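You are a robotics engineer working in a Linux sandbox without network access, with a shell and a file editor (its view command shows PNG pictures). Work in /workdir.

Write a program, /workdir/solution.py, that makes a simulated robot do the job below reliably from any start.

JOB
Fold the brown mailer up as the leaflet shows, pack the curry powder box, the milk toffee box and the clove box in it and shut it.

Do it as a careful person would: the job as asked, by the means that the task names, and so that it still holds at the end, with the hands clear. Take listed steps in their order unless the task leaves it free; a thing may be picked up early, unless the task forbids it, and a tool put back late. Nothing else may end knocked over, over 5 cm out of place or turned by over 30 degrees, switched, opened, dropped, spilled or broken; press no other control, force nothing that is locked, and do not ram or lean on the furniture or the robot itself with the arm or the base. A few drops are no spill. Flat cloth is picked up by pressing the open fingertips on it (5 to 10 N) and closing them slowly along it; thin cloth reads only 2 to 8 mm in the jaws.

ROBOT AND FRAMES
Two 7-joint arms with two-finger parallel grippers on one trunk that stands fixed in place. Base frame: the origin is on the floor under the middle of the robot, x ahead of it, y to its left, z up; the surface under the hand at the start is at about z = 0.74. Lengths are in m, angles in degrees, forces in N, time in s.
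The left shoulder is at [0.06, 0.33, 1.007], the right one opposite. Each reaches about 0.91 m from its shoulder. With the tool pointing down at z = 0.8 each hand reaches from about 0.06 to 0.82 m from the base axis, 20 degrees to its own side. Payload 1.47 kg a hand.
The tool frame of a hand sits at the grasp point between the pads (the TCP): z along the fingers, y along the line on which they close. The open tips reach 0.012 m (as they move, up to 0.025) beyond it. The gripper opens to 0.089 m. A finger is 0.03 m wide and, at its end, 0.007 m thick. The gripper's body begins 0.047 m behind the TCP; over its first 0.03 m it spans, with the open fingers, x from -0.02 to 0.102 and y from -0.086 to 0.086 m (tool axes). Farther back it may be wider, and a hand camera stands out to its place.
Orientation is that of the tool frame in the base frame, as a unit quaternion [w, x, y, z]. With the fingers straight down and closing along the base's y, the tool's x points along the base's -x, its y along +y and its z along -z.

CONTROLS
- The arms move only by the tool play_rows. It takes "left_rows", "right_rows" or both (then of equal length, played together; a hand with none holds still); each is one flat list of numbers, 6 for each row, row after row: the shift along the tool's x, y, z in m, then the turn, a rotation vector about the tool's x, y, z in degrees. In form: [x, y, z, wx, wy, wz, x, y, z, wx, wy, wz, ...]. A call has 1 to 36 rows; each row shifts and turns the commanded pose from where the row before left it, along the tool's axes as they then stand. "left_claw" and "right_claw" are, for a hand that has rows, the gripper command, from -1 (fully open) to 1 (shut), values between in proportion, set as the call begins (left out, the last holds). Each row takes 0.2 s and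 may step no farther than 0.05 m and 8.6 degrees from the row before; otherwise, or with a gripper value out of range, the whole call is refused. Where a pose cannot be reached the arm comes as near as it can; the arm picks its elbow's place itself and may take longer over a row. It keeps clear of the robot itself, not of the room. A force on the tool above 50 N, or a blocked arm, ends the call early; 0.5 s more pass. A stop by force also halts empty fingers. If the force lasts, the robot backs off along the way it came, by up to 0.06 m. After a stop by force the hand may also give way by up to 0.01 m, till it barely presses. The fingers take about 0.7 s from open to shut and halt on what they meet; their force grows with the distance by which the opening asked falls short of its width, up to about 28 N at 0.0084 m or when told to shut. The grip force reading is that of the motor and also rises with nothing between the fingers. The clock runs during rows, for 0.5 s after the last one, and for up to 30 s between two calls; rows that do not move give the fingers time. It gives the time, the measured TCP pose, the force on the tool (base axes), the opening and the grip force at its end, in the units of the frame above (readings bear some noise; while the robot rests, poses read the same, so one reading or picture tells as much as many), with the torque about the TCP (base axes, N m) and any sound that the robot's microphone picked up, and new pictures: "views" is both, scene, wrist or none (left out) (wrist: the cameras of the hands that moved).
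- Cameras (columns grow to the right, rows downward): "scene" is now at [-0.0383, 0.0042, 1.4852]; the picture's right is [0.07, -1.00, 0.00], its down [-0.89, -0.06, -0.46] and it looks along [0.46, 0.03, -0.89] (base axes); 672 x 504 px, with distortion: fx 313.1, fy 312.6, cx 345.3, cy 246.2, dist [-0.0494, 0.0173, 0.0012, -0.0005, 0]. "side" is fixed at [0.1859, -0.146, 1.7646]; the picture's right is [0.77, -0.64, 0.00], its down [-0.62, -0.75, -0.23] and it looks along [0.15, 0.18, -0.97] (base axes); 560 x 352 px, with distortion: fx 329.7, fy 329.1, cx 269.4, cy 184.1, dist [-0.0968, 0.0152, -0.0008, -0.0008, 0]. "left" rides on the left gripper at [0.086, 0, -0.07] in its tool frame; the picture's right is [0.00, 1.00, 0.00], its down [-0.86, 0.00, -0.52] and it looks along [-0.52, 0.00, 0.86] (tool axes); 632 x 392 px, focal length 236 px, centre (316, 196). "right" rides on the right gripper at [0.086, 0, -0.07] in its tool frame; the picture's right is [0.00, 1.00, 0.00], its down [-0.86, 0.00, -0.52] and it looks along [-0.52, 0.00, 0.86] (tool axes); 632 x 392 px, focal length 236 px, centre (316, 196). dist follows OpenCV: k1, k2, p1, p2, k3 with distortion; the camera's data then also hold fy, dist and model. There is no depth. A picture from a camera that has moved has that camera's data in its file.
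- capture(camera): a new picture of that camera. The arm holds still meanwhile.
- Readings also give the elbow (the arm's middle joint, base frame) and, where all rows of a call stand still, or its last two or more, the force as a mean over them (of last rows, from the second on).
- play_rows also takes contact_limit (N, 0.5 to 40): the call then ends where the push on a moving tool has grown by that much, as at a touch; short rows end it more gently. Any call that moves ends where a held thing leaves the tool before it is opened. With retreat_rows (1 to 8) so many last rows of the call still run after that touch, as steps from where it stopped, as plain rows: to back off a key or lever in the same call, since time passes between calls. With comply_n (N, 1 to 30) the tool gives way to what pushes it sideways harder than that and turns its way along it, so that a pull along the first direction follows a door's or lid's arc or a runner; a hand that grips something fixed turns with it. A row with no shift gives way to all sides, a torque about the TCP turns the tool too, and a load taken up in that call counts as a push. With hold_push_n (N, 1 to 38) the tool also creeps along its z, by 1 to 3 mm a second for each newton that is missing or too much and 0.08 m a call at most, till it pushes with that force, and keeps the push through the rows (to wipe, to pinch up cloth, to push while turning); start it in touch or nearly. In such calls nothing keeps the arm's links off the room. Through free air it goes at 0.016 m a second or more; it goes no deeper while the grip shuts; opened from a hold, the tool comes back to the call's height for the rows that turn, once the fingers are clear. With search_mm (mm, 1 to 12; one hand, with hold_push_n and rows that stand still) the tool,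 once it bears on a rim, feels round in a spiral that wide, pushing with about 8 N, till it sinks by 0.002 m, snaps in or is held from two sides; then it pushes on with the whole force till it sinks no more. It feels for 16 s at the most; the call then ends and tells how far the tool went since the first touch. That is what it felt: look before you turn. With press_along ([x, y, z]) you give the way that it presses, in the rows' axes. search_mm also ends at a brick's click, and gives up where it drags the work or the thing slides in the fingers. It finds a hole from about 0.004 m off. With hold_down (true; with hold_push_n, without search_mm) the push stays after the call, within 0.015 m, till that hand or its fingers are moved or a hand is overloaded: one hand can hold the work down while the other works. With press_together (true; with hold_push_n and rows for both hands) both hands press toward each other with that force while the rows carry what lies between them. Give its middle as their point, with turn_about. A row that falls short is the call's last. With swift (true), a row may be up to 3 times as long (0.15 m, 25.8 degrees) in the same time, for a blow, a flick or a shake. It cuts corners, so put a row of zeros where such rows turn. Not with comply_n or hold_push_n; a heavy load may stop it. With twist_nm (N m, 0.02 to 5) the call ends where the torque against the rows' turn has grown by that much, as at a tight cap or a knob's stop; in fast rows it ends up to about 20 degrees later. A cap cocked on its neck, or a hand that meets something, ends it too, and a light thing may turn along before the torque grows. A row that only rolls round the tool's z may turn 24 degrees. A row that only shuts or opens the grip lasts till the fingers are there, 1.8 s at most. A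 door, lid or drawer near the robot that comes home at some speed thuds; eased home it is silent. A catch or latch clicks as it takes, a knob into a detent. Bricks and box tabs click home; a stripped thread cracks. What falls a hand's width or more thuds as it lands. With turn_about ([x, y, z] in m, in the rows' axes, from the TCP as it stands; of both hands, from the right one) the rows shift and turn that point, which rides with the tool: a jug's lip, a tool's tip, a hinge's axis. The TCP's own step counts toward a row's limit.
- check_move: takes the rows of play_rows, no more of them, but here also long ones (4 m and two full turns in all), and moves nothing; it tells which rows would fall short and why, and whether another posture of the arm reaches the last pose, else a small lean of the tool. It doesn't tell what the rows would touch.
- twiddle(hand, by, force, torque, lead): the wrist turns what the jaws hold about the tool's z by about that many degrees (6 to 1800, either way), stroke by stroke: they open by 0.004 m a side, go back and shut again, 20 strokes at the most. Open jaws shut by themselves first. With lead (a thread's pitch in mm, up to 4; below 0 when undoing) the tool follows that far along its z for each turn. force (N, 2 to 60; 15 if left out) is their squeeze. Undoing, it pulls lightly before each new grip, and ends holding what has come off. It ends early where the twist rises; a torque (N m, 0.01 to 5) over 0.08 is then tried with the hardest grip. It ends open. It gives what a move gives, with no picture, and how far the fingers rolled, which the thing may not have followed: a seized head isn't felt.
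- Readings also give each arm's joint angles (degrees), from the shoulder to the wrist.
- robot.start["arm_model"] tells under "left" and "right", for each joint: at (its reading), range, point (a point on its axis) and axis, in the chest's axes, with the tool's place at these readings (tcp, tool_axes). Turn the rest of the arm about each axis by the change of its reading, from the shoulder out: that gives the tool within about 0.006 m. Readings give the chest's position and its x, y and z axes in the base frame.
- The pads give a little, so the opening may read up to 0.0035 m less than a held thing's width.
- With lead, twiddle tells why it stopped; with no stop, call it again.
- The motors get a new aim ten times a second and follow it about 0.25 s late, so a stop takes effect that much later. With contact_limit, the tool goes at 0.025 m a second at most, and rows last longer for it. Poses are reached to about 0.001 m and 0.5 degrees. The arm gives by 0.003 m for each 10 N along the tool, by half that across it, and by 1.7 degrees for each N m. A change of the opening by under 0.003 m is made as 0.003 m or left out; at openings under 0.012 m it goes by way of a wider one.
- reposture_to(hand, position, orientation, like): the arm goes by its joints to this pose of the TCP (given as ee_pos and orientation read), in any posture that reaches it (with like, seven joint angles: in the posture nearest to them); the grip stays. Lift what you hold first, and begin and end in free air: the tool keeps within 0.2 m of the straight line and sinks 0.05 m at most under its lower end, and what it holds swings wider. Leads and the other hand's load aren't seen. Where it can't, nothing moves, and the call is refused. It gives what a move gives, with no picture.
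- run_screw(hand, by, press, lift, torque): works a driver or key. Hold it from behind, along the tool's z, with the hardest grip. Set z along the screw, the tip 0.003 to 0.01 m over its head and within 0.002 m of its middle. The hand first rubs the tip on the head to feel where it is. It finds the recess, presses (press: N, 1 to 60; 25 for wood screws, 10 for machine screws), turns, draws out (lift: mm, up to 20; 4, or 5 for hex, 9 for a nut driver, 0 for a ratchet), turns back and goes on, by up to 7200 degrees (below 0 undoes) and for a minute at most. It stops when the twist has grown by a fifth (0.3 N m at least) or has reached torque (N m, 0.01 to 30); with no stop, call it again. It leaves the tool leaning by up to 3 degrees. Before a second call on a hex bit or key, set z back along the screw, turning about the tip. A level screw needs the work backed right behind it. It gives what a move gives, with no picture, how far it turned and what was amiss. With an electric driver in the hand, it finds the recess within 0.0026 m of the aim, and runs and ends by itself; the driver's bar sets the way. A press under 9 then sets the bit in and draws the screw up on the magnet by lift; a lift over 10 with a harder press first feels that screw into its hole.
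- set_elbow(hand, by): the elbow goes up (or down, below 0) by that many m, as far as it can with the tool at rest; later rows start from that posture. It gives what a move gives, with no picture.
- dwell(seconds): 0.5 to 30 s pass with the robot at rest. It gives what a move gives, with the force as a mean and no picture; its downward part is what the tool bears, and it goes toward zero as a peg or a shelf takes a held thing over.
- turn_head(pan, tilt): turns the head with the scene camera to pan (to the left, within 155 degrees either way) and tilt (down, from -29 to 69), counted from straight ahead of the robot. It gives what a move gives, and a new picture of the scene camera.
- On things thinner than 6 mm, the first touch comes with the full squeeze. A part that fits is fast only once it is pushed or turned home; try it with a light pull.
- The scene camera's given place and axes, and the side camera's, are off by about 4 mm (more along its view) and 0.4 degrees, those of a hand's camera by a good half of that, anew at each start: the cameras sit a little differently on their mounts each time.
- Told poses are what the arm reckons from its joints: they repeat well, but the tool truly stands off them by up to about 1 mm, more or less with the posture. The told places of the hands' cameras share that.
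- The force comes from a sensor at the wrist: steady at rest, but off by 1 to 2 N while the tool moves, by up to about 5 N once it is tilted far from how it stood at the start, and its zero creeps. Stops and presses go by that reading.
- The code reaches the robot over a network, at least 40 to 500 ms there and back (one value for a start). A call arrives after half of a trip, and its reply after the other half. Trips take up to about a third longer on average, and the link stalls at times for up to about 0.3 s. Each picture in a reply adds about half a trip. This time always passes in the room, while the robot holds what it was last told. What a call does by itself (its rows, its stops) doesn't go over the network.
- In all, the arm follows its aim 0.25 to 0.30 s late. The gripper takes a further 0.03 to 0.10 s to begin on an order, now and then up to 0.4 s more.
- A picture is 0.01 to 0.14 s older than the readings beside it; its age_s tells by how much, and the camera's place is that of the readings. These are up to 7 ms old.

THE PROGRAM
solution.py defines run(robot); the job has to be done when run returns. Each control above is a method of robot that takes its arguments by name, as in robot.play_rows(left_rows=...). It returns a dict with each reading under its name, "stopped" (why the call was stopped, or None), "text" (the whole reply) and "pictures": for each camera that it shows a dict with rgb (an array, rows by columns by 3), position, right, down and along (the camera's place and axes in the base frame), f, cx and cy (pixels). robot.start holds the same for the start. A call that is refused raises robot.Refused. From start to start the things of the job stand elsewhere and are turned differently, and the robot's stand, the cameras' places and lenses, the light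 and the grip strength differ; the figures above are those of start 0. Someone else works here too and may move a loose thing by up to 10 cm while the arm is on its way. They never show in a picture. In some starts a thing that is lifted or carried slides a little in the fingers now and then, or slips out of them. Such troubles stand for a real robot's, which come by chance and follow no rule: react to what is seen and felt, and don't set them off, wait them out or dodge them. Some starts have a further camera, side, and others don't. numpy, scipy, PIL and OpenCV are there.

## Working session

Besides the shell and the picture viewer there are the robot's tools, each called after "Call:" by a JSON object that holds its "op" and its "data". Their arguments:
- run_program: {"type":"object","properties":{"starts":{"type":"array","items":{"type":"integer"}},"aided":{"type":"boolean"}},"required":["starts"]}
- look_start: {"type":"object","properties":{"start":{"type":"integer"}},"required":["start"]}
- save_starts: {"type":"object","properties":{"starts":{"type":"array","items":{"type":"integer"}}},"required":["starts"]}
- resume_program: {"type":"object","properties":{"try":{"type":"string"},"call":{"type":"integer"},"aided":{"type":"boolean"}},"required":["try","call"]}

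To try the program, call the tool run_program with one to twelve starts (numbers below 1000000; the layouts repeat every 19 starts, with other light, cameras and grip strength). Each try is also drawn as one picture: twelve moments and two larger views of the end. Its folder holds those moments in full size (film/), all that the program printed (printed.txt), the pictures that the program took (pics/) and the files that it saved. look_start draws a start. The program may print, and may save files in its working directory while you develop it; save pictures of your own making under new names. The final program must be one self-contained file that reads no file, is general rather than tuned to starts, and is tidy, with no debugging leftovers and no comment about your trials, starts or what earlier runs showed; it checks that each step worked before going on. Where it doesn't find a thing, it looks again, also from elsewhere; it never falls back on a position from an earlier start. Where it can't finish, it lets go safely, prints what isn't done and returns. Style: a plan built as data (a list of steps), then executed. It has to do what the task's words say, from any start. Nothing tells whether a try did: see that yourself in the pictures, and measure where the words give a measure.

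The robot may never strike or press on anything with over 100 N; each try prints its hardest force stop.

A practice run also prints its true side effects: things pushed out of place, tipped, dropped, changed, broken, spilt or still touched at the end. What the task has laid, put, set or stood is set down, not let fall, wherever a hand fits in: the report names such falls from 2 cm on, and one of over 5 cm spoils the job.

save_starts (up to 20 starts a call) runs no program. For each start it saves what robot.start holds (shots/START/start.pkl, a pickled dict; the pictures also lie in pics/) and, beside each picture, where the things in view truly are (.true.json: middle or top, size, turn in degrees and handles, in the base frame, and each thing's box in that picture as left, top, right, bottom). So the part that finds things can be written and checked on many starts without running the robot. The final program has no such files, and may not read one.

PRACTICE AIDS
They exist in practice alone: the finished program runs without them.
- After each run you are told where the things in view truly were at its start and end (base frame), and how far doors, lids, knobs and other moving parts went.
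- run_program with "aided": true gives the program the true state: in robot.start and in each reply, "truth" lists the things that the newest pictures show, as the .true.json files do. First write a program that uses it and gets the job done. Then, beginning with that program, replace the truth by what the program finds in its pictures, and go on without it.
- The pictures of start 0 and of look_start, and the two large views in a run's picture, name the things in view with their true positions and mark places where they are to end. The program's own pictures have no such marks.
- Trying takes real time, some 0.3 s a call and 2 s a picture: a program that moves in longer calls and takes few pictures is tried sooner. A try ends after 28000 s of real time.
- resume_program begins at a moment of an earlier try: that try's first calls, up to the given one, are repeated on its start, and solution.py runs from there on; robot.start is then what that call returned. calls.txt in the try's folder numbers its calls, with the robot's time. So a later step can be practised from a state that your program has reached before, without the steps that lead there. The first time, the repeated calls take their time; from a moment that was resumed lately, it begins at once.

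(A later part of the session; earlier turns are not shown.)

View /tmp/a.png

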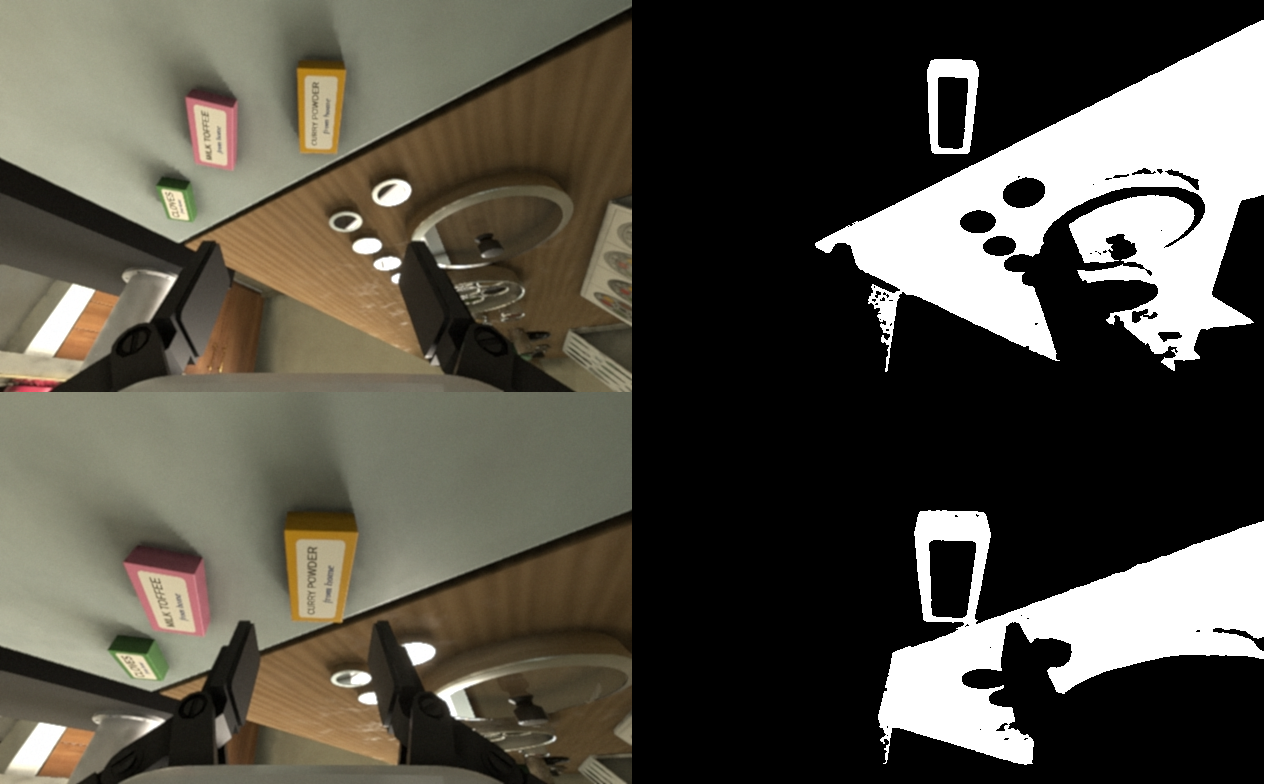

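```bash
cd /workdir && wc -l src/*.py && cat src/c_arms.py src/e_job.py
```

```text
  156 src/a_geometry.py
  230 src/b_vision.py
  203 src/c_arms.py
  117 src/d_table.py
  183 src/e_job.py
  375 src/f_fold.py
  222 src/g_shut.py
   75 src/h_check.py
   79 src/i_plan.py
 1640 total
# ---------------------------------------------------------------- arms

# Postures in which the arms work clear of their joints' limits, named by where the elbow is.
POSTURES = {
    LEFT: {"up": [46, -41, -44, 120, -27, 92, -170], "out": [68, -58, -49, 118, -41, 104, -155]},
    RIGHT: {"in": [-32, -30, 54, 112, 24, 86, -165], "out": [-54, 50, 122, 110, -41, 99, -108]},
}


def attitude(azimuth, lean_x, lean_y):
    """The tool's axes. A hand's pose is [x, y, z, azimuth, lean x, lean y].

    The azimuth is that of the camera's side of the hand, and the lean is the way in which the top
    of the hand is tipped from upright.
    """
    tipped = Rotation.from_rotvec([-lean_y, lean_x, 0], degrees=True).as_matrix()
    return tipped @ about_z(azimuth) @ np.diag([1.0, -1, -1])


def finger_reach(gap):
    """How far the fingertips stand out beyond the tool's centre at this opening."""
    return np.sqrt(55 ** 2 - (gap / 2 - 9) ** 2) - 29.4


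class Slipped(Snag):
    """What the hand carried has left the fingers."""


class Hand:
    def __init__(self, arms, side):
        self.arms, self.side, self.name, self.camera = arms, side, SIDE_NAME[side], Camera()
        self.aim, self.posture = np.array([0, 0, 0, -180.0 * side, 0, 0]), None
        self.resync()
        self.gap = self.opening()

    def reading(self, key):
        return self.arms.reply[f"{self.name}_{key}"]

    def opening(self):
        return 1000 * self.reading("finger_gap")

    def measured(self):
        axes = Rotation.from_quat(np.roll(self.reading("orientation"), -1)).as_matrix()
        up = -axes[:, 2]
        lean = up[:2] / max(np.hypot(*up[:2]), 1e-9) * np.degrees(np.arccos(np.clip(up[2], -1, 1)))
        level = attitude(0, *lean).T @ axes
        azimuth = self.aim[3] + wrapped(np.degrees(np.arctan2(-level[1, 0], level[0, 0])) - self.aim[3])
        return np.array([*(1000 * np.array(self.reading("ee_pos"))), azimuth, *lean])

    def resync(self):
        self.aim = self.measured()

    def tip(self, frame, at=(0, 0, 0)):
        pose = self.measured()
        return frame.from_base(pose[:3] + attitude(*pose[3:]) @ np.add(at, [0, 0, finger_reach(self.opening())]))

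    def force(self, frame):
        mean = self.arms.reply.get(f"{self.name}_mean force", self.reading("contact_force"))
        return np.array(mean) @ frame.axes

    def shifted(self, frame, *step):
        return self.aim + [*(frame.axes @ step), 0, 0, 0]

    def go(self, *poses, gap=None, **options):
        """Move through the poses, or stay; True if a touch ended the move."""
        return self.arms.play({self: poses}, {} if gap is None else {self: gap}, **options)

    def push(self, force, direction, *poses, **options):
        """Keep up a push in a direction of the base frame while moving through the poses."""
        along = attitude(*self.aim[3:]).T @ direction / np.linalg.norm(direction)
        self.go(*poses, hold_push_n=force, press_along=along.tolist(), exact=False, **options)
        self.resync()

    def bear_down(self, force, rest=8):
        self.push(force, [0, 0, -1], rest=rest, hold_down=True)

    def rise(self, height):
        self.resync()
        self.go(self.aim + [0, 0, 8, 0, 0, 0], self.aim + [0, 0, height, 0, 0, 0], step=20, exact=False)
        self.resync()

    def strayed(self):
        """Whether the arm of the upright hand has drifted out of its posture."""
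        return bool(self.posture) and np.any(
            abs(np.subtract(self.reading("joint angles"), self.posture))[[2, 4, 5]] > [60, 16, 70])

    def reposture(self, pose):
        """Take up the posture at this pose; an arm that finds no way there stays as it is."""
        turn = np.roll(Rotation.from_matrix(attitude(*pose[3:])).as_quat(), 1)
        with contextlib.suppress(self.arms.robot.Refused):
            self.arms.call("reposture_to", hand=self.name, position=(pose[:3] / 1000).tolist(),
                           orientation=turn.tolist(), like=self.posture)
            self.aim = pose
        self.resync()

    def brace(self):
        """Lower the left elbow: with it on top, wrist and shoulder are nearly straight and a push is unsteady."""
        excess = self.reading("elbow")[2] - self.arms.reply["chest position"][2] - 0.145
        if self.side == LEFT and excess > 0.01:
            self.arms.call("set_elbow", hand=self.name, by=-excess)

    def release(self, gap):
        """Stop bearing down, then open the fingers."""
        load = self.reading("contact_force")[2]
        if load > 6:
            self.go(self.aim + [0, 0, 0.27 * load, 0, 0, 0], step=3, exact=False)
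        self.go(gap=gap, rest=3, exact=False)
        self.resync()


class Stance:
    """Makes the poses that put the point `at` of a hand (tool axes, from between its tips) on places in a frame."""

    def __init__(self, hand, frame, azimuth, lean=(0, 0), at=(0, 0, 0), gap=0):
        self.hand, self.frame = hand, frame
        self.usual = {"azimuth": azimuth, "lean": lean, "at": at, "gap": gap}

    def __call__(self, *place, **changes):
        azimuth, lean, at, gap = (self.usual | changes).values()
        angles = [azimuth + self.frame.yaw, *(self.frame.axes[:2, :2] @ lean)]
        centre = self.frame.to_base(place) - attitude(*angles) @ np.add(at, [0, 0, finger_reach(gap)])
        return np.array([*centre, *angles])


class Arms:
    MOST_ROWS = 36

    def __init__(self, robot):
        self.robot, self.reply, self.clicks = robot, robot.start, 0
        self.hands = {side: Hand(self, side) for side in (LEFT, RIGHT)}

    def call(self, control, **arguments):
        self.reply = getattr(self.robot, control)(**arguments)
        self.clicks += (self.reply.get("heard") or "").count("click")

    def dwell(self, seconds):
        self.call("dwell", seconds=seconds)

    @staticmethod
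    def paths(goals, step, turn, rest):
        """For each hand the poses after each row, all hands passing their goals together."""
        paths = {hand: [hand.aim] for hand in goals}
        for index in range(max(map(len, goals.values()))):
            legs = {hand: (paths[hand][-1], poses[min(index, len(poses) - 1)] if len(poses) else hand.aim)
                    for hand, poses in goals.items()}
            rows = 1
            for a, b in legs.values():
                angle = np.degrees(Rotation.from_matrix(attitude(*a[3:]).T @ attitude(*b[3:])).magnitude())
                angle = max(angle, np.linalg.norm(b[3:] - a[3:]))
                rows = max(rows, int(np.ceil(max(np.linalg.norm(b[:3] - a[:3]) / step, angle / turn) - 1e-6)))
            for hand, (a, b) in legs.items():
                paths[hand] += list(np.linspace(a, b, rows + 1)[1:])
        return {hand: path[1:] + path[-1:] * max(rest, len(path) == 1) for hand, path in paths.items()}

    def play(self, goals, gaps=None, step=40, turn=8, rest=0, touch=None, guard=None, carrying=False,
             exact=True, **options):
        """Move the hands through their goals in rows of at most step and turn, then rest for some rows.

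        The move ends at a push of `touch` newtons and gives True; a push of `guard` newtons is a snag.
        """
        for hand, poses in goals.items():
            unloaded = np.linalg.norm(hand.reading("contact_force")) < 3.5
            if len(poses) and unloaded and np.linalg.norm((hand.measured() - hand.aim)[:3]) > 1.8:
                hand.resync()
        paths = self.paths(goals, step, turn, rest)
        if touch or guard:
            options["contact_limit"] = touch or guard
        for hand, gap in (gaps or {}).items():
            hand.gap = gap
            options[f"{hand.name}_claw"] = float(np.interp(gap, [0, 17.5, 44.5, 88.9], [1, 0.6, 0, -1]))
        first, done, restarts = next(iter(paths)), 0, 0
        while done < len(paths[first]):
            for hand, path in paths.items():
                rows = []
                for pose in path[done:done + self.MOST_ROWS]:
                    axes = attitude(*hand.aim[3:])
                    rows += (axes.T @ (pose - hand.aim)[:3] / 1000).tolist()
                    rows += Rotation.from_matrix(axes.T @ attitude(*pose[3:])).as_rotvec(degrees=True).tolist()
                    hand.aim = pose
                options[f"{hand.name}_rows"] = rows
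            self.call("play_rows", **options)
            stopped = self.reply["stopped"]
            if not stopped:
                done += self.MOST_ROWS
                continue
            for hand in paths:
                hand.resync()
            if touch and "as much as" in stopped:
                return True
            if "held thing" not in stopped or restarts == 4:
                raise Snag(stopped)
            if carrying:
                raise Slipped(stopped)
            restarts += 1
            done += int(np.argmin(np.linalg.norm(paths[first][done:done + self.MOST_ROWS] - first.aim, axis=1)))
        for hand in paths:
            miss = hand.measured() - hand.aim
            if exact and (np.linalg.norm(miss[:3]) > 10 or np.linalg.norm(miss[3:]) > 6):
                hand.resync()
                raise Snag(f"the {hand.name} hand did not get where it was sent")
        return False


# ---------------------------------------------------------------- what is known of the job, and looking

WORK_AREA = np.array([400.0, 100, 740])
CARD = 2.9
HIGH = 270


class Job:
    def __init__(self, robot):
        self.robot, self.arms = robot, Arms(robot)
        self.hands = self.arms.hands
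        self.left, self.right = self.hands[LEFT], self.hands[RIGHT]
        self.head, self.mailer = Camera(), Body(mailer_panels(), CARD, WORK_AREA[2])
        self.table, self.boxes, self.packed, self.lost = None, {}, [], False

    @property
    def frame(self):
        return self.mailer.frame

    def note(self, folds):
        self.mailer = self.mailer.changed(folds)

    def view(self, hand):
        return View(self.robot.capture(camera=hand.name)["pictures"][hand.name], hand.camera, self.frame.origin)

    def head_views(self):
        """Pictures from the head: as it stands, then turned to and fro."""
        yield View(self.robot.capture(camera="scene")["pictures"]["scene"], self.head, WORK_AREA)
        for pan, tilt in ((10, 60), (35, 58), (-20, 58), (10, 45)):
            yield View(self.robot.turn_head(pan=pan, tilt=tilt)["pictures"]["scene"], self.head, WORK_AREA)

    def perch_pose(self, hand, height=200):
        """Where a hand waits and looks from: beside the tray, clear of the lid and of the other hand."""
        return Stance(hand, self.frame, -180 * hand.side - self.frame.yaw)(-20, 150 * hand.side, height)

    def aside_pose(self, hand, beyond=0):
        return Stance(hand, Frame(*self.frame.origin, 0), -180 * hand.side)(0, (270 + beyond) * hand.side, 320)

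    def perch(self, hand, *by_way_of, height=200):
        """Take a hand that is clear of the work to its perch, turning it only once it is up there."""
        goal, last = self.perch_pose(hand, height), by_way_of[-1] if by_way_of else hand.aim
        if not (by_way_of or hand.gap or hand.strayed()) and np.linalg.norm(goal - last) < 8:
            return
        hand.go(*by_way_of, np.array([*goal[:2], max(goal[2], last[2]), last[3], 0, 0]), gap=0, exact=False)
        if hand.strayed():
            hand.go(np.array([*self.aside_pose(hand)[:3], *hand.aim[3:]]), exact=False)
            hand.reposture(self.aside_pose(hand))
        if np.linalg.norm(goal - hand.aim) > 3:
            hand.go(goal, exact=False)

    def let_go(self):
        """Free both hands from whatever they are at: back along the fingers, then up above everything."""
        self.lost = True
        for hand in sorted(self.hands.values(), key=lambda each: np.linalg.norm(each.reading("contact_force"))):
            hand.resync()
            if hand.tip(self.frame)[2] < 235:
                gripping = hand.opening() > hand.gap + 0.8
                hand.release(min(hand.opening() + 16 * gripping, 88))
                back = hand.aim - [*(70 * attitude(*hand.aim[3:])[:, 2]), 0, 0, 0]
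                hand.go(back, step=10, exact=False)
                hand.rise(max(HIGH - hand.tip(self.frame)[2], 8))
            self.perch(hand, height=HIGH)

    def stand_aside(self, *hands, beyond=0):
        goals = {hand: self.aside_pose(hand, beyond) for hand in hands or self.hands.values()}
        self.arms.play({hand: [np.array([*hand.aim[:2], goal[2], *hand.aim[3:]]), goal] for hand, goal in goals.items()},
                       exact=False)

    def search(self, middle, span, yaws):
        """Find the mailer roughly, from the head."""
        best = (0.35, None)
        for view in self.head_views():
            best = max(best, search(self.mailer, view, middle, span, yaws), key=lambda trial: trial[0])
            if best[0] > 0.6:
                break
        if best[1] is None:
            raise Snag("the mailer is not to be seen")
        self.mailer = best[1]

    def fitted(self, view, mailer, doubtful):
        unsure = mailer.above(75) + mailer.family(doubtful)
        spread = {"x": 10, "y": 10, "yaw": 4} | {name: 4 for name in mailer.above(10) if name not in unsure}
        return fit(mailer, [view], spread, leave_out=unsure)

    def locate(self, hand, doubtful=()):
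        """Find the mailer exactly from where a hand is now. Gives the view, and how far off the mailer was."""
        view, before = self.view(hand), self.mailer.place
        found = self.fitted(view, self.mailer, doubtful)
        if found.support < 0.7:
            rough = search(self.mailer, view, self.frame.origin, 130, self.frame.yaw + np.arange(-40, 41, 4))[1]
            found = max(found, self.fitted(view, rough, doubtful), key=lambda trial: trial.support)
        if found.support < 0.5 or max(found.doubt["x"], found.doubt["y"]) > 3.5:
            raise Snag("the mailer does not look as it should")
        self.mailer = self.mailer.moved(found.body.place)
        return view, np.linalg.norm((self.mailer.place - before) * [1, 1, 2])

    def look(self, hand, height=200, doubtful=()):
        """Find the mailer from the hand's perch; failing that from higher up, and then from the head."""
        failures = 0
        for _ in range(6):
            high = self.lost
            self.perch(hand, height=HIGH if high else height)
            try:
                view, off = self.locate(hand, doubtful)
                self.lost = False
                if off < 25 and (failures or not high):
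                    return view
            except Snag:
                failures, self.lost = failures + 1, True
                if failures == 2:
                    self.stand_aside()
                    self.search(self.frame.origin, 220, self.frame.yaw + np.arange(-60, 61, 5))
        raise Snag("the mailer does not look as it should")

    def confirm(self, hand):
        """Find the mailer once a hand is committed to it; a jump means that the hand stands wrong."""
        view, off = self.locate(hand)
        if off > 15:
            raise Snag("the mailer has moved")
        return view

    def gauge(self, views, choices):
        """Note the choice of folds that explains the card in the views best; it takes clear signs to beat the first."""
        scores = np.zeros(len(choices))
        for view in views:
            masks = np.array([view.silhouette(self.mailer.changed(folds)) for folds in choices])
            change = masks - masks[0]
            scores += np.sum(change * (view.card - 0.5 * view.lit) - 0.1 * abs(change), (1, 2))
        scores[0] += 25
        self.note(choices[scores.argmax()])

    def update_boxes(self, view):
        """Note where this view shows the boxes that are still to be packed, and give their names."""
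        found = {}
        for name in BOXES.keys() - self.packed:
            middle = self.boxes[name].frame.origin if name in self.boxes else self.frame.origin
            found[name] = find_box(name, view, self.mailer, middle, 150 if name in self.boxes else 550)
        self.boxes |= {name: box for name, box in found.items() if box}
        return [name for name, box in found.items() if box]

    def seek_box(self, name):
        """Find a box afresh: from the right hand's perch, then from elsewhere."""
        if name in self.update_boxes(self.look(self.right)):
            return
        self.boxes.pop(name, None)
        for hand, azimuth, u, v in ((self.right, 90, 40, -230), (self.right, 0, 60, -280), (self.right, 150, -40, -330),
                                    (self.right, 0, 100, -120), (self.left, -90, 0, 170)):
            hand.go(self.perch_pose(hand, HIGH), Stance(hand, self.frame, azimuth)(u, v, HIGH), gap=88.9, exact=False)
            seen = self.update_boxes(self.view(hand))
            self.perch(hand)
            if name in seen:
                return
        raise Snag(f"the {name} is not to be seen")


def survey(job):
    """Find the blank, feel the table's height, true up the hands' cameras on the blank and map the table."""
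    job.search(WORK_AREA, 320, range(-180, 180, 5))
    job.stand_aside()
    job.look(job.left)
    probe = Stance(job.left, job.frame, -180 - job.frame.yaw)
    job.left.go(probe(20, 40, 200), probe(20, 40, 45))
    if not job.left.go(probe(20, 40, -30), step=3, touch=2):
        raise Snag("no table was felt under the blank")
    job.note({"z": job.frame.origin[2] + job.left.tip(job.frame)[2] - CARD + 0.2})
    job.left.rise(200)
    level, views = Frame(*job.frame.to_base([60, 0, 0]), 0), []
    for side, hand in job.hands.items():
        shots, across = [], 40 if side == LEFT else -110
        for azimuth, ahead, height in ((180, -60, 300), (90, 0, 250), (0, 30, 220)):
            hand.go(Stance(hand, level, -azimuth * side)(ahead, across, height), gap=88.9, rest=1, exact=False)
            shots.append(job.view(hand))
        hand.go(Stance(hand, level, -180 * side)(-60, 270 * side, 320), gap=0, exact=False)
        found = fit(job.mailer, shots, {"x": 20, "y": 20, "yaw": 5}, camera=hand.camera)
        if found.support < 0.8:
            hand.camera.mount = np.zeros(6)
            raise Snag("the views of the blank do not agree")
        job.mailer, views = found.body, views + shots
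    for view in views:
        job.update_boxes(view)
    job.table = Table(views, job.mailer, job.boxes.values())
```

```bash
cd /workdir && cat src/f_fold.py src/g_shut.py
```

```text
# ---------------------------------------------------------------- folding the tray

NEAR_EDGE = (-15, 0, 0)
CAMERA_EDGE = (15, 0, 0)
EAR_IN = 55
FINGER = np.array([(x, y * half, z) for x in (-15, 15) for y in (-1, 1) for half, z in ((6.5, 0), (12, -10))])


class Lever:
    """A hand at work on one wall: x points out from the floor's middle and y along the crease."""

    def __init__(self, hand, frame, heading, turn, gap):
        self.hand, self.frame, self.turn, self.gap = hand, frame.turned(heading), turn, gap
        self.flip = np.array([cos(turn), cos(turn), 1])
        self.inward = -self.frame.axes[:, 0]

    def __call__(self, x, y, z, lean=(0, 0), spin=0, at=NEAR_EDGE):
        return Stance(self.hand, self.frame, self.turn + spin, lean, self.flip * at, self.gap)(x, y, z)

    def tip(self, at=NEAR_EDGE):
        return self.hand.tip(self.frame, self.flip * at)

    def force(self):
        return self.hand.force(self.frame)


def outer_face(hinge, along, angle):
    """The point (x, z) on the outside of a wall that stands at this angle."""
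    return np.array([hinge + along * cos(angle) + 1.5 * sin(angle), 1.5 + along * sin(angle) - 1.5 * cos(angle)])


def pin(hand, stance, u, v, force):
    """Set the fingertips on the card and leave them pressing."""
    hand.go(stance(u, v, 40), step=25)
    hand.go(stance(u, v, 13), step=10)
    if not hand.go(stance(u, v, -4), step=3, touch=3):
        raise Snag("there is no card under the holding hand")
    hand.bear_down(force, rest=6)


def pry(lever, edge, y, force, lift, strides):
    """Walk two fingers in turn up the cut edge of flat card, pressing on it, until both are under it."""
    hand, half = lever.hand, lever.gap / 2 + 3.5

    def corner(finger):
        return -15, finger * half, 0

    def on(finger, x, z, roll, spin):
        return lever(x, y - finger * half, z, (0, roll * finger), -spin * finger, corner(finger))

    hand.go(on(1, edge + 8, 32, 0, 4), gap=lever.gap, rest=1, step=25)
    hand.go(on(1, edge + 8, 6, 0, 4), step=5, guard=4)
    on_table = hand.go(on(1, edge + 8, -2.5, 0, 4), step=3, touch=2, exact=False)
    low = lever.tip(corner(1))[2] + 0.6 if on_table else 0.8
    hand.go(on(1, edge + 7, low, 0, 4))
    if not hand.go(on(1, edge - 8, low, 0, 4), step=2, touch=2):
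        raise Snag("the card's edge was not felt")
    hand.push(force, lever.inward, rest=4)
    roll, finger = np.degrees(np.arcsin(lift / (lever.gap + 10))), 1
    for _ in range(strides):
        x = lever.tip(corner(finger))[0]
        hand.push(force, lever.inward, on(finger, x, low + lift, roll, 4), on(finger, x, low + lift, roll, 0),
                  on(-finger, x, low + 0.3, -roll, 4), step=1, turn=1.5)
        finger = -finger
    x = lever.tip(corner(finger))[0]
    hand.push(force, lever.inward, on(finger, x, low + 1, 0, 4), on(finger, x, low + 1, 0, 0), step=1.5, turn=2)


def lift_edge(lever, y, length, angles, forces):
    """Raise the edge that leans on the fingers through these angles about its crease, keeping a light push on it."""
    for before, angle, force in zip(angles, angles[1:], forces):
        x, z = lever.tip()[::2] + outer_face(0, length, angle) - outer_face(0, length, before)
        lever.hand.push(force, lever.inward, lever(x, y, z), step=1 + length / 120)


def raise_front_wall(job):
    holder, hand, y = job.left, job.right, 42
    job.look(hand)
    stance = Stance(holder, job.frame, 0, (8, 35))
    job.perch(holder)
    holder.go(stance(32, 120, 200, lean=(0, 0)), stance(32, 20, 100))
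    job.arms.call("set_elbow", hand=holder.name, by=0.1)
    pin(holder, stance, 28, 20, 26)
    job.confirm(hand)
    lever = Lever(hand, job.frame, 180, 0, 40)
    hand.go(lever(125, 130, 130), lever(125, y, 60), gap=lever.gap)
    pry(lever, 117, y, 6, lift=6, strides=3)
    lift_edge(lever, y, 60.5, (15, 30, 45, 58), (5, 5, 5))

    def against(angle):
        x, z = outer_face(52, 52, angle)
        return lever(x, y, z)

    hand.go(lever(outer_face(52, 60.5, 70)[0], y, 46), *map(against, range(90, 151, 10)), step=5, rest=2)
    job.arms.dwell(6)
    hand.go(*map(against, range(140, 89, -10)), lever(85, y, 50), lever(90, y, 75), step=8)
    job.perch(hand, lever(90, 140, 100))
    holder.rise(100)
    job.perch(holder)


def footprint(job):
    """The zones that the mailer itself takes up on the table."""
    zones = []
    for corners in job.mailer.corners().values():
        low, high = job.frame.from_base(corners).min(0), job.frame.from_base(corners).max(0)
        if low[2] < 20 and min(high[:2] - low[:2]) > 20:
            zones.append(Zone((low[0], high[0]), (low[1], high[1]), Table.HEIGHTS[0]))
    return zones


def make_room(job, needs):
    """Draw the mailer along by one of its walls if a piece of work needs it elsewhere."""
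    for _ in range(3):
        job.update_boxes(job.look(job.right))
        goal = job.table.best_place(job.mailer.place, needs, footprint(job), job.boxes.values())
        if goal is None:
            return
        hand, other = (job.left, job.right) if job.mailer.state["left wall"] > 85 else (job.right, job.left)
        job.stand_aside(other, beyond=max(other.side * (goal - job.mailer.place)[1], 0))
        if hand is job.left:
            job.look(hand)
            grip = grip_side_wall(job, LEFT, -10, 30, -10)
        else:
            grip = grip_front_wall(job)
        places = np.linspace(job.mailer.place, goal, 6)[1:]
        hand.go(*(grip(job.mailer.moved(place).frame) for place in places), step=10, turn=3, rest=2)
        job.mailer = job.mailer.moved(goal)
        hand.release(32)
        hand.rise(110)
        job.look(hand)
        if np.linalg.norm((job.mailer.place - goal) * [1, 1, 2]) < 15:
            return


def grip_front_wall(job):
    """The right hand takes hold of the front wall. Gives the grip's pose for any frame."""
    hand = job.right

    def grip(frame, z=28):
        return Stance(hand, frame, 90, (0, -10))(-59, -40, z)

    hand.go(grip(job.frame, 160), grip(job.frame, 80), gap=34)
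    hand.go(grip(job.frame), step=5, guard=4)
    grasp(hand, 1, 6)
    return grip


def grasp(hand, least, most, *poses):
    hand.go(*poses, gap=0, rest=5)
    if not least - 1 < hand.opening() < most:
        raise Snag(f"the {hand.name} fingers shut to {hand.opening():.0f} mm, not on what they should")


def raise_back_wall(job):
    """Lift the back wall by the far end of the lid, then crease it from behind."""
    holder, hand, y, hinge, length = job.right, job.left, -35, 55, 224.3
    job.look(holder)
    stance = Stance(holder, job.frame, -90, (0, -24), CAMERA_EDGE, gap=60)
    holder.go(stance(-10, -176, 200, lean=(0, 0)), stance(-10, -176, 130), gap=60)
    pin(holder, stance, -10, -176, 30)
    job.perch(hand)
    job.confirm(hand)
    lever, angle = Lever(hand, job.frame, 0, -180, 40), job.mailer.state["back wall"]

    def under_edge(angle, away=0, below=14):
        return lever(hinge + length * cos(angle) + away, y, length * sin(angle) - below)

    def behind(angle, along, spin=180):
        x, z = outer_face(hinge, along, angle)
        return lever(x + 15, y, z, spin=spin, at=(0, 0, 0))

    above = max(200, length * sin(angle) + 45)
    hand.go(lever(-20, 165, above), lever(hinge + length * cos(angle) + 20, y, above), gap=lever.gap)
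    if angle < 10:
        pry(lever, 281, y, 3, lift=11, strides=3)
    else:
        hand.go(under_edge(angle, 20, 22), step=10)
    if angle < 45:
        angles = np.linspace(max(angle, 7), 45, 6)
        lift_edge(lever, y, length, [angles[0] - 0.5, *angles], np.interp(angles, [14, 30], [3, 4.5]))
        angle = np.degrees(np.arccos(np.clip((lever.tip()[0] - hinge) / length, 0, 1)))
    hand.go(*map(under_edge, np.linspace(angle + 5, 85, 5)), step=6, rest=3)
    hand.go(*(behind(angle, 205, 0) for angle in (95, 105, 115)), step=12)
    hand.go(behind(120, 205), gap=0)
    hand.go(behind(122, 150), behind(120, 100), behind(108, 75), behind(95, 52), step=10)
    hand.go(*(behind(angle, 52) for angle in (110, 120, 130, 138)), step=4, rest=2)
    hand.push(11, lever.frame.axes @ [-sin(140), 0, cos(140)], rest=36)
    clear = Stance(hand, job.frame, 0)
    hand.go(*(behind(angle, 52) for angle in (140, 125, 115)), clear(75, y, 50, lean=(5, 0)),
            clear(130, y, 55, lean=(5, 0)), step=10)
    job.perch(hand, clear(130, y, 265))
    holder.rise(130)
    job.perch(holder)


def fold_ear(job, side, end):
    """Push an ear of the back wall (end 1) or the front wall (end -1) well past square, so that it stays in."""
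    hand, angles = job.hands[side], [30, 40, 60, 90, 110, 130]

    def against(angle, away=0):
        if end < 0:
            azimuth, lean = (-135, (0, 8)) if side == LEFT else (-45, (-10, -10))
        else:
            azimuth = side * np.interp(angle, angles, [5, 15, 20, 30, 30, 30])
            lean = (np.interp(angle, angles, [-26, -24, -22, -20, -22, -16]),
                    side * np.interp(angle, angles, [38, 35, 35, 35, 38, 42]))
        corners = FINGER @ attitude(azimuth, *lean).T
        along = np.array([-end * sin(angle), side * cos(angle), 0])
        normal = np.array([end * cos(angle), side * sin(angle), 0])
        corner = corners[np.argmin(corners @ normal)]
        out = np.interp(angle, [60, 80], [45, 41]) if end > 0 else 39
        place = ([end * 57.5, side * 92.4, 7 - corners[:, 2].min()]
                 + along * (out - 0.7 * corner @ along) + normal * (1.5 + away - corner @ normal))
        return Stance(hand, job.frame, azimuth, lean)(*place)

    ready = against(-12, 6)
    outside = [ready + [*(job.frame.axes @ [0, side * out, up]), 0, 0, 0] for out, up in ((70, 130), (30, 25))]
    hand.go(np.array([*job.perch_pose(hand)[:3], ready[3], 0, 0]), outside[0], gap=0)
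    hand.go(outside[1], step=25)
    hand.go(ready, step=8)
    hand.go(*map(against, (0, 15, 30, 45, 60, 75, 90, 105, 120, 130, 138)), step=6, rest=2)
    job.arms.dwell(5)
    hand.go(*map(against, (125, 110, 95, 80)), against(68, 4), step=8)
    hand.go(hand.shifted(job.frame, -25 * (end > 0), 60 * side, 80), step=20)


def fold_ears(job, side):
    holder, hand = job.hands[-side], job.hands[side]
    job.look(holder)
    azimuth, lean, u, v = (-180, (-5, 4), -30, 40) if holder.side == LEFT else (-90, (-5, -12), -4, -55)
    stance = Stance(holder, job.frame, azimuth, lean, CAMERA_EDGE)
    job.perch(hand)
    holder.brace()
    holder.go(stance(-40, 130 * holder.side, 200), stance(u, v, 90))
    pin(holder, stance, u, v, 25)
    job.confirm(hand)
    for end, name in ((1, "back"), (-1, "front")):
        if job.mailer.state[f"{hand.name} {name} ear"] < EAR_IN:
            fold_ear(job, side, end)
    job.perch(hand)
    holder.rise(80)
    job.perch(holder)


def hold_front_wall(job):
    """The right hand holds the front wall upright and the floor down."""
    hand = job.right
    stance = Stance(hand, job.frame, -90, (0, -6), CAMERA_EDGE)
    hand.go(stance(-60, -55, max(hand.tip(job.frame)[2], 100)), stance(-60, -55, 80), gap=34)
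    hand.go(stance(-60, -55, 40), stance(-56.5, -55, 8), step=10)
    grasp(hand, 1, 6, stance(-56.5, -55, 6))
    hand.bear_down(22, rest=12)


def grip_side_wall(job, side, u, z, lean):
    """The hand of this side takes hold of its finished wall. Gives the grip's pose for any frame."""
    hand = job.hands[side]

    def grip(frame, height=z):
        return Stance(hand, frame, -180 * side, (lean, 0))(u, side * 92.3, height)

    hand.go(grip(job.frame, 130) + [*job.frame.axes @ [-20, 0, 0], 0, 0, 0], grip(job.frame, 80), gap=30)
    hand.go(grip(job.frame), step=10, guard=8)
    grasp(hand, 7, 13)
    return grip


def let_go_of_wall(job, hand):
    hand.release(30)
    hand.rise(100)


def lining_face(angle, along, wall):
    """The point (v, z) on the outside of the lining, when it has turned this far down from upright."""
    return np.array([95.8 - 7 * sin(wall) - along * sin(angle) + 1.5 * cos(angle),
                     62.4 + 7 * cos(wall) + along * cos(angle) + 1.5 * sin(angle)])


def astride(job, side):
    """Makes poses of a hand over its side wall, from the place (v, z) of its inner finger and the opening."""
    stance = Stance(job.hands[side], job.frame, -180 * side, (-8, 0))
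    return lambda v, z, gap=0: stance(-2, side * (v + gap / 2), z, gap=gap)


def lift_side_wall(job, side):
    """Raise a side wall and turn its lining over the ears until it lies level."""
    hand, over = job.hands[side], astride(job, side)
    lever = Lever(hand, job.frame, 90 * side, -180 * side, 52)
    hand.go(lever(170, 0, 200), lever(232, 0, 130), gap=lever.gap)
    pry(lever, 224.5, 0, 3.5, lift=9, strides=3)
    hinge = lever.tip()[0] - 124.5
    for angles in ((12, 14, 16, 18), (24, 30), (40, 50, 60, 68)):
        hand.go(*(lever(hinge + 126 * cos(angle), 0, 127 * sin(angle), at=(-15, 0, -21),
                        lean=(np.interp(angle, [10, 18, 40, 68], [0, 35, 35, 0]), 0)) for angle in angles),
                step=6, turn=5, rest=2)
    x, _, z = lever.tip()
    hand.go(*(Stance(hand, job.frame, -side * (90 + spin), (-8 * spin / 90, 0))(
        -2, side * (x + 15 * cos(spin) + 12 * sin(spin)), z) for spin in range(0, 91, 15)), gap=0, step=8)
    hand.go(over(135, 95), over(116, 92), step=6)
    hand.go(*(over(*lining_face(angle, 21, max(angle - 12, angle / 2)) + [6.5, 1]) for angle in (15, 35, 55, 75, 90)),
            step=4, rest=2)


def lock_side_wall(job, side):
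    """Straddle the wall, bring its lining down inside, squeeze it in and press its tabs into the floor."""
    hand, over, clicks = job.hands[side], astride(job, side), job.arms.clicks
    hand.go(over(70, 72), over(60, 76), step=4, rest=2)
    for gap in (14, 25, 36, 47, 56):
        hand.go(over(60 - 0.08 * gap, 76, gap), gap=gap, step=8)
    idle, out = hand.force(job.frame), 0

    def leaning():
        """How much farther out the wall stands, by its push on the outer finger."""
        return np.clip(0.4 * (side * (hand.force(job.frame) - idle)[1] - 1), 0, 3)

    hand.go(over(53, 66, 56), over(50, 57, 56), step=4, rest=2)
    for angle, along in ((115, 43), (130, 45), (143, 49), (153, 52), (160, 52)):
        v, z = lining_face(angle, along, 88) + [0, 1]
        hand.go(over(v + out, z, 99.5 - v), gap=99.5 - v, step=4, rest=2)
        out += leaning()
    for gap in (23, 17, 11, 0, 0, 0, 0):
        z += np.clip(0.4 * (hand.force(job.frame)[2] + 1), 0, 3)
        hand.go(over(98 + out - max(gap, 10), z, max(gap, 10)), gap=gap, step=2, rest=3)
        out += leaning()
        if hand.opening() < 10.2:
            break
    hand.release(24)
    hand.go(over(80.3 + out, 85, 24), step=10, exact=False)
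    hand.go(over(91.5 + out, 80), gap=0, rest=3)
    hand.go(over(91.5 + out, 58), step=3, touch=3)
    hand.push(24 if job.arms.clicks < clicks + 2 else 12, [0, 0, -1], rest=12)
    hand.rise(70)


def fold_left_wall(job):
    """The first side wall closes only while the front wall and the back wall are held upright."""
    holder, hand = job.right, job.left
    job.look(holder)
    job.perch(hand)
    holder.go(Stance(holder, job.frame, -90)(-40, -130, 200))
    hold_front_wall(job)
    job.confirm(hand)
    lift_side_wall(job, LEFT)
    let_go_of_wall(job, holder)
    behind = Stance(holder, job.frame, -90, (0, -22))
    round_lid = [behind(-60, -70, 130), behind(-30, -160, 200), behind(165, -160, 200), behind(165, -55, 200)]
    holder.go(*round_lid, gap=0)
    holder.go(behind(47, -55, 200), step=10, rest=2)
    hand.go(astride(job, LEFT)(74, 64), step=2, rest=2)
    holder.go(behind(110, -55, 200), step=15)
    holder.go(*reversed(round_lid))
    hold_front_wall(job)
    lock_side_wall(job, LEFT)
    job.perch(hand)
    let_go_of_wall(job, holder)
    job.perch(holder)


def fold_right_wall(job):
    holder, hand = job.left, job.right
    job.look(holder)
    holder.brace()
    grip_side_wall(job, LEFT, -4, 11, -10)
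    holder.bear_down(20, rest=12)
    job.perch(hand)
    job.confirm(hand)
    lift_side_wall(job, RIGHT)
    hand.go(astride(job, RIGHT)(74, 64), step=2, rest=2)
    lock_side_wall(job, RIGHT)
    job.perch(hand)
    let_go_of_wall(job, holder)
    job.perch(holder)


# ---------------------------------------------------------------- packing and shutting

# Balls (x, y, z, radius) in tool axes, from between the tips, that fill the half-open hand above its fingers.
HAND_BALLS = np.array([(0, -56, -64, 22), (0, 56, -64, 22), (0, -36, -90, 34), (0, 36, -90, 34), (-44, 0, -126, 24),
                       (86, 0, -96, 30), (45, 0, -105, 20), (0, 0, -140, 50), (0, 0, -200, 45)])
# How a box is taken: the hand's azimuth, its offset along the box toward the camera's side, and the opening.
Grasp = namedtuple("Grasp", "azimuth offset gap")
BOX_LEAN = 16


def box_size(box):
    return np.array([*(2 * np.max(box.panels["box"].outline, 0)), box.thickness])


def over_box(job, box, hold, z):
    return Stance(job.right, Frame(*box.frame.origin, hold.azimuth), 0, (BOX_LEAN, 0),
                  gap=box_size(box)[1])(hold.offset, 0, z)


def choose_grasp(job, name):
    """The grasp that keeps the fingers clear of the other boxes and the hand clear of the mailer."""
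    box, card = job.boxes[name], job.mailer.rim_points(slice(None), 0)

    def cost(hold):
        pose = over_box(job, box, hold, 9)
        axes = attitude(*pose[3:])
        tips = pose[:3] + finger_reach(hold.gap) * axes[:, 2]
        balls = tips + HAND_BALLS[:, :3] @ axes.T
        fingers = tips + [(x, side * (hold.gap / 2 + y), 0) for x in range(-18, 19, 6) for y in (0, 11)
                          for side in (-1, 1)] @ axes.T
        rooms = [np.min(np.linalg.norm(card[:, None] - balls, axis=2) - HAND_BALLS[:, 3]) - 8]
        rooms += [np.max(abs(other.frame.from_base(fingers)[:, :2]) - box_size(other)[:2] / 2, 1).min()
                  for other in job.boxes.values() if other is not box]
        return (np.sum(np.maximum(7 - np.array(rooms), 0) ** 2) + 0.3 * abs(hold.offset)
                + (box_size(box)[1] - hold.gap) + abs(hold.azimuth - 120) / 30)

    azimuths = wrapped(box.frame.yaw, 180) + np.array([-180, 0, 180])
    return min((Grasp(azimuth, offset, box_size(box)[1] + slack) for azimuth in azimuths if -90 < azimuth < 200
                for offset in range(-18, 25, 6) for slack in (20, 14, 9)), key=cost)


def pick_up(job, name):
    """Come down over a box, looking at it on the way, and shut the fingers on it."""
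    hand = job.right
    job.seek_box(name)
    hold = choose_grasp(job, name)
    hand.go(Stance(hand, job.frame, hold.azimuth - job.frame.yaw)(-20, -250, 200), exact=False)
    for _ in range(4):
        box = job.boxes[name]
        hand.go(over_box(job, box, hold, 160), gap=88.9)
        job.update_boxes(job.view(hand))
        hand.go(over_box(job, job.boxes[name], hold, 60), gap=hold.gap)
        box, seen = job.boxes[name], find_box(name, job.view(hand), job.mailer, box.frame.origin, 150)
        if seen is None:
            job.perch(hand, over_box(job, box, hold, 200))
            job.seek_box(name)
        else:
            job.boxes[name] = seen
        planned, hold = hold, choose_grasp(job, name)
        if seen and np.linalg.norm(seen.place[:2] - box.place[:2]) < 12 and abs(planned.azimuth - hold.azimuth) < 20:
            break
    else:
        raise Snag(f"the {name} does not stay in sight")
    box = job.boxes[name]
    hand.go(over_box(job, box, hold, 36), gap=hold.gap, step=15, rest=1)
    hand.go(over_box(job, box, hold, 9), step=5, guard=4)
    grasp(hand, box_size(box)[1] - 4, box_size(box)[1] + 3)
    return box, hold


def pack(job, name, v):
    """Set a box into the tray lengthwise from front to back, and push it aside to v."""
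    hand, inner = job.right, np.clip(v, -36, 36)
    job.perch(job.left)
    box, hold = pick_up(job, name)
    length, width, _ = box_size(box)
    middle = np.clip(hold.offset, length / 2 - 40, 48 - length / 2)

    def put(across, z, azimuth=180, u=middle - hold.offset):
        return Stance(hand, job.frame, azimuth, about_z(azimuth)[:2, 0] * BOX_LEAN, gap=width)(u, across, z)

    def set_down():
        hand.go(hand.shifted(job.frame, 0, 0, 5 - hand.tip(job.frame)[2]), step=3, touch=2, carrying=True, exact=False)
        hand.release(width + 6)

    del job.boxes[name]
    taken, beside = hold.azimuth - job.frame.yaw, job.frame.from_base(box.frame.origin)
    way = [over_box(job, box, hold, 40), put(min(beside[1], -250), 40, taken, beside[0]),
           put(-250 - 65 * (taken < 150), 40, taken, -20), put(-250 - 65 * (taken < 150), 40, u=-20), put(-200, 84)]
    hand.go(way[0], step=15, carrying=True)
    hand.go(*way[1:], step=25, carrying=True)
    try:
        job.locate(job.left)
        hand.go(put(-200, 84), put(inner, 84), step=25, carrying=True)
        hand.go(put(inner, 20), step=5, guard=4, carrying=True)
    except Snag:
        if hand.opening() > width - 6:
            hand.go(hand.shifted(job.frame, 0, 0, 90 - hand.tip(job.frame)[2]), *reversed(way), step=20, carrying=True)
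            set_down()
        raise
    set_down()
    hand.go(put(inner, 50), step=15)
    if v != inner:
        behind = np.sign(v) * (width / 2 + 13)
        hand.go(put(inner - 1.2 * behind, 45), gap=0, rest=2)
        hand.go(put(inner - 1.2 * behind, 13), step=5, guard=4)
        hand.go(put(v - behind, 13), step=4)
        hand.go(put(v - 1.2 * behind, 13), put(0, 50), step=15)
    job.perch(hand, put(0, 130))


def fold_wing(job, side):
    """Fold a wing of the lid in, while the other hand steadies the lid by its flap."""
    holder, hand = job.hands[-side], job.hands[side]
    job.look(holder)
    job.perch(hand)
    clamp = Stance(holder, job.frame, -90)
    holder.go(clamp(-20, 150 * holder.side, 260), clamp(48, 35 * holder.side, 260), gap=64)
    holder.go(clamp(48, 35 * holder.side, 195), step=10)
    grasp(holder, 1, 6, clamp(56, 35 * holder.side, 195))
    holder.bear_down(5, rest=6)
    job.confirm(hand)
    stance = Stance(hand, job.frame, -180 * side, (0, 55 * side))
    corners = FINGER @ attitude(-180 * side, 0, 55 * side).T

    def against(angle, away=0):
        along, normal = np.array([-sin(angle), side * cos(angle), 0]), np.array([cos(angle), side * sin(angle), 0])
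        corner = np.array([np.interp(angle, [60, 120], [-15, 15]), -4 * side, 0])
        out = np.interp(angle, [0, 60, 90, 105], [30, 36, 40, 38])
        return stance(*[56, 84.4 * side, 128] + along * (out - corner @ along)
                      + normal * (1.5 + away - (corners @ normal).min()))

    hand.go(stance(0, 200 * side, 190, lean=(0, 30 * side)), stance(85, 180 * side, 160))
    hand.go(against(0, 12), step=10)
    hand.go(*map(against, (0, 15, 30, 45, 60, 75, 90, 105, 120, 135, 146)), step=6, rest=2)
    job.arms.dwell(5)
    hand.go(*map(against, (135, 120, 105, 90)), against(75, 8), step=8)
    job.perch(hand, hand.shifted(job.frame, -10, 60 * side, 40))
    holder.release(40)
    holder.rise(65)
    job.perch(holder)


def lid_point(lid, along, out):
    """The point (u, z) that lies out from the lid's middle plane, when it has turned this far from upright."""
    return np.array([57 - along * sin(lid) + out * cos(lid), 62.4 + along * cos(lid) + out * sin(lid)])


def flap_point(lid, flap, along, out):
    return lid_point(lid, 109.6, 0) + lid_point(lid + flap, along, out) - lid_point(0, 0, 0)


def fold_flap(job):
    """Kink the flap at its crease, then press it well past square."""
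    holder, hand = job.right, job.left
    job.look(holder)
    job.perch(hand)
    grip_side_wall(job, RIGHT, -30, 28, -14)
    holder.bear_down(15, rest=10)
    job.confirm(hand)

    def clamp(angle, along):
        u, z = flap_point(0, angle, along, 0)
        return Stance(hand, job.frame, -90, (-angle, 0))(u, 45, z)

    def press(angle, along=54, above=0):
        u, z = flap_point(2, angle, along, 1.5)
        return Stance(hand, job.frame, -180, (0, 10), (0 if along == 54 else -15, 6.5, 0))(u, 35, z + above)

    hand.go(Stance(hand, job.frame, -90)(-20, 150, 270), clamp(0, 100), gap=50)
    hand.go(clamp(0, 22.5), step=10)
    grasp(hand, 1, 6)
    hand.go(*(clamp(angle, 22.5) for angle in (10, 20, 30, 40, 50)), turn=5, rest=3)
    job.arms.dwell(3)
    hand.go(clamp(40, 22.5), clamp(27, 22.5), turn=5)
    hand.go(gap=30, rest=3)
    hand.resync()
    hand.go(clamp(27, 90), step=15)
    hand.go(press(25, above=50), gap=0)
    hand.go(press(25, above=3), step=15)
    hand.go(*map(press, (35, 50, 60, 70, 80, 90)), press(100, 40), press(110, 40), step=5, rest=2)
    job.arms.dwell(4)
    hand.go(press(95, 40), press(80), press(65), press(60, above=50), step=8)
    job.perch(hand)
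    let_go_of_wall(job, holder)
    job.perch(holder)


def shut_lid(job):
    """Turn the lid down between two fingertips that keep its flap bent, so that the flap goes inside the front wall."""
    hand, v, widest, inside = job.right, -25, 44, 68
    job.stand_aside(job.left)
    job.look(hand)
    stance, start, bent = Stance(hand, job.frame, 90), job.mailer.state["lid"], job.mailer.state["flap"]

    def on_flap(lid, flap, gap, away=0):
        u, z = flap_point(lid, flap, 30, 1.5 + away)
        return stance(u, v, z, lean=(min(46 - lid, 0), 0), at=(0, -gap / 2, 0), gap=gap)

    def on_lid(lid, lean, away=0):
        u, z = lid_point(lid, 69, 1.5 + away)
        return stance(u, v, z, lean=(lean, 0), at=(0, widest / 2, 0), gap=widest)

    if start < inside:
        hand.go(stance(-20, -150, 250), on_flap(start, bent, widest) + [0, 0, 60, 0, 0, 0], gap=widest)
        hand.go(on_flap(start, bent, widest, 12), step=10)
        hand.go(*(on_flap(start + 3, flap, widest) for flap in np.linspace(bent, 98, 4)), step=5, rest=2)
        for lids in np.array_split(np.linspace(start + 3, inside, 13)[1:], 4):
            gap = min(32 / cos(lids[-1]), widest)
            hand.go(*(on_flap(lid, np.interp(lid, [20, 50], [100, 109]), gap) for lid in lids),
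                    gap=gap, step=5, turn=4, rest=2)
        hand.go(on_lid(inside + 2, -10), on_lid(inside + 2, 0), step=5, turn=4, rest=2)
    else:
        hand.go(stance(-20, -150, 250), on_lid(start, 0, 60), gap=widest)
    hand.go(on_lid(max(start, 76), 4), on_lid(88, 8), step=4, turn=4, rest=2)
    hand.push(13, [0, 0, -1], rest=15)
    job.arms.dwell(5)
    hand.go(hand.shifted(job.frame, 0, 0, 14), step=2, rest=2)
    hand.rise(120)
    job.perch(hand)
```

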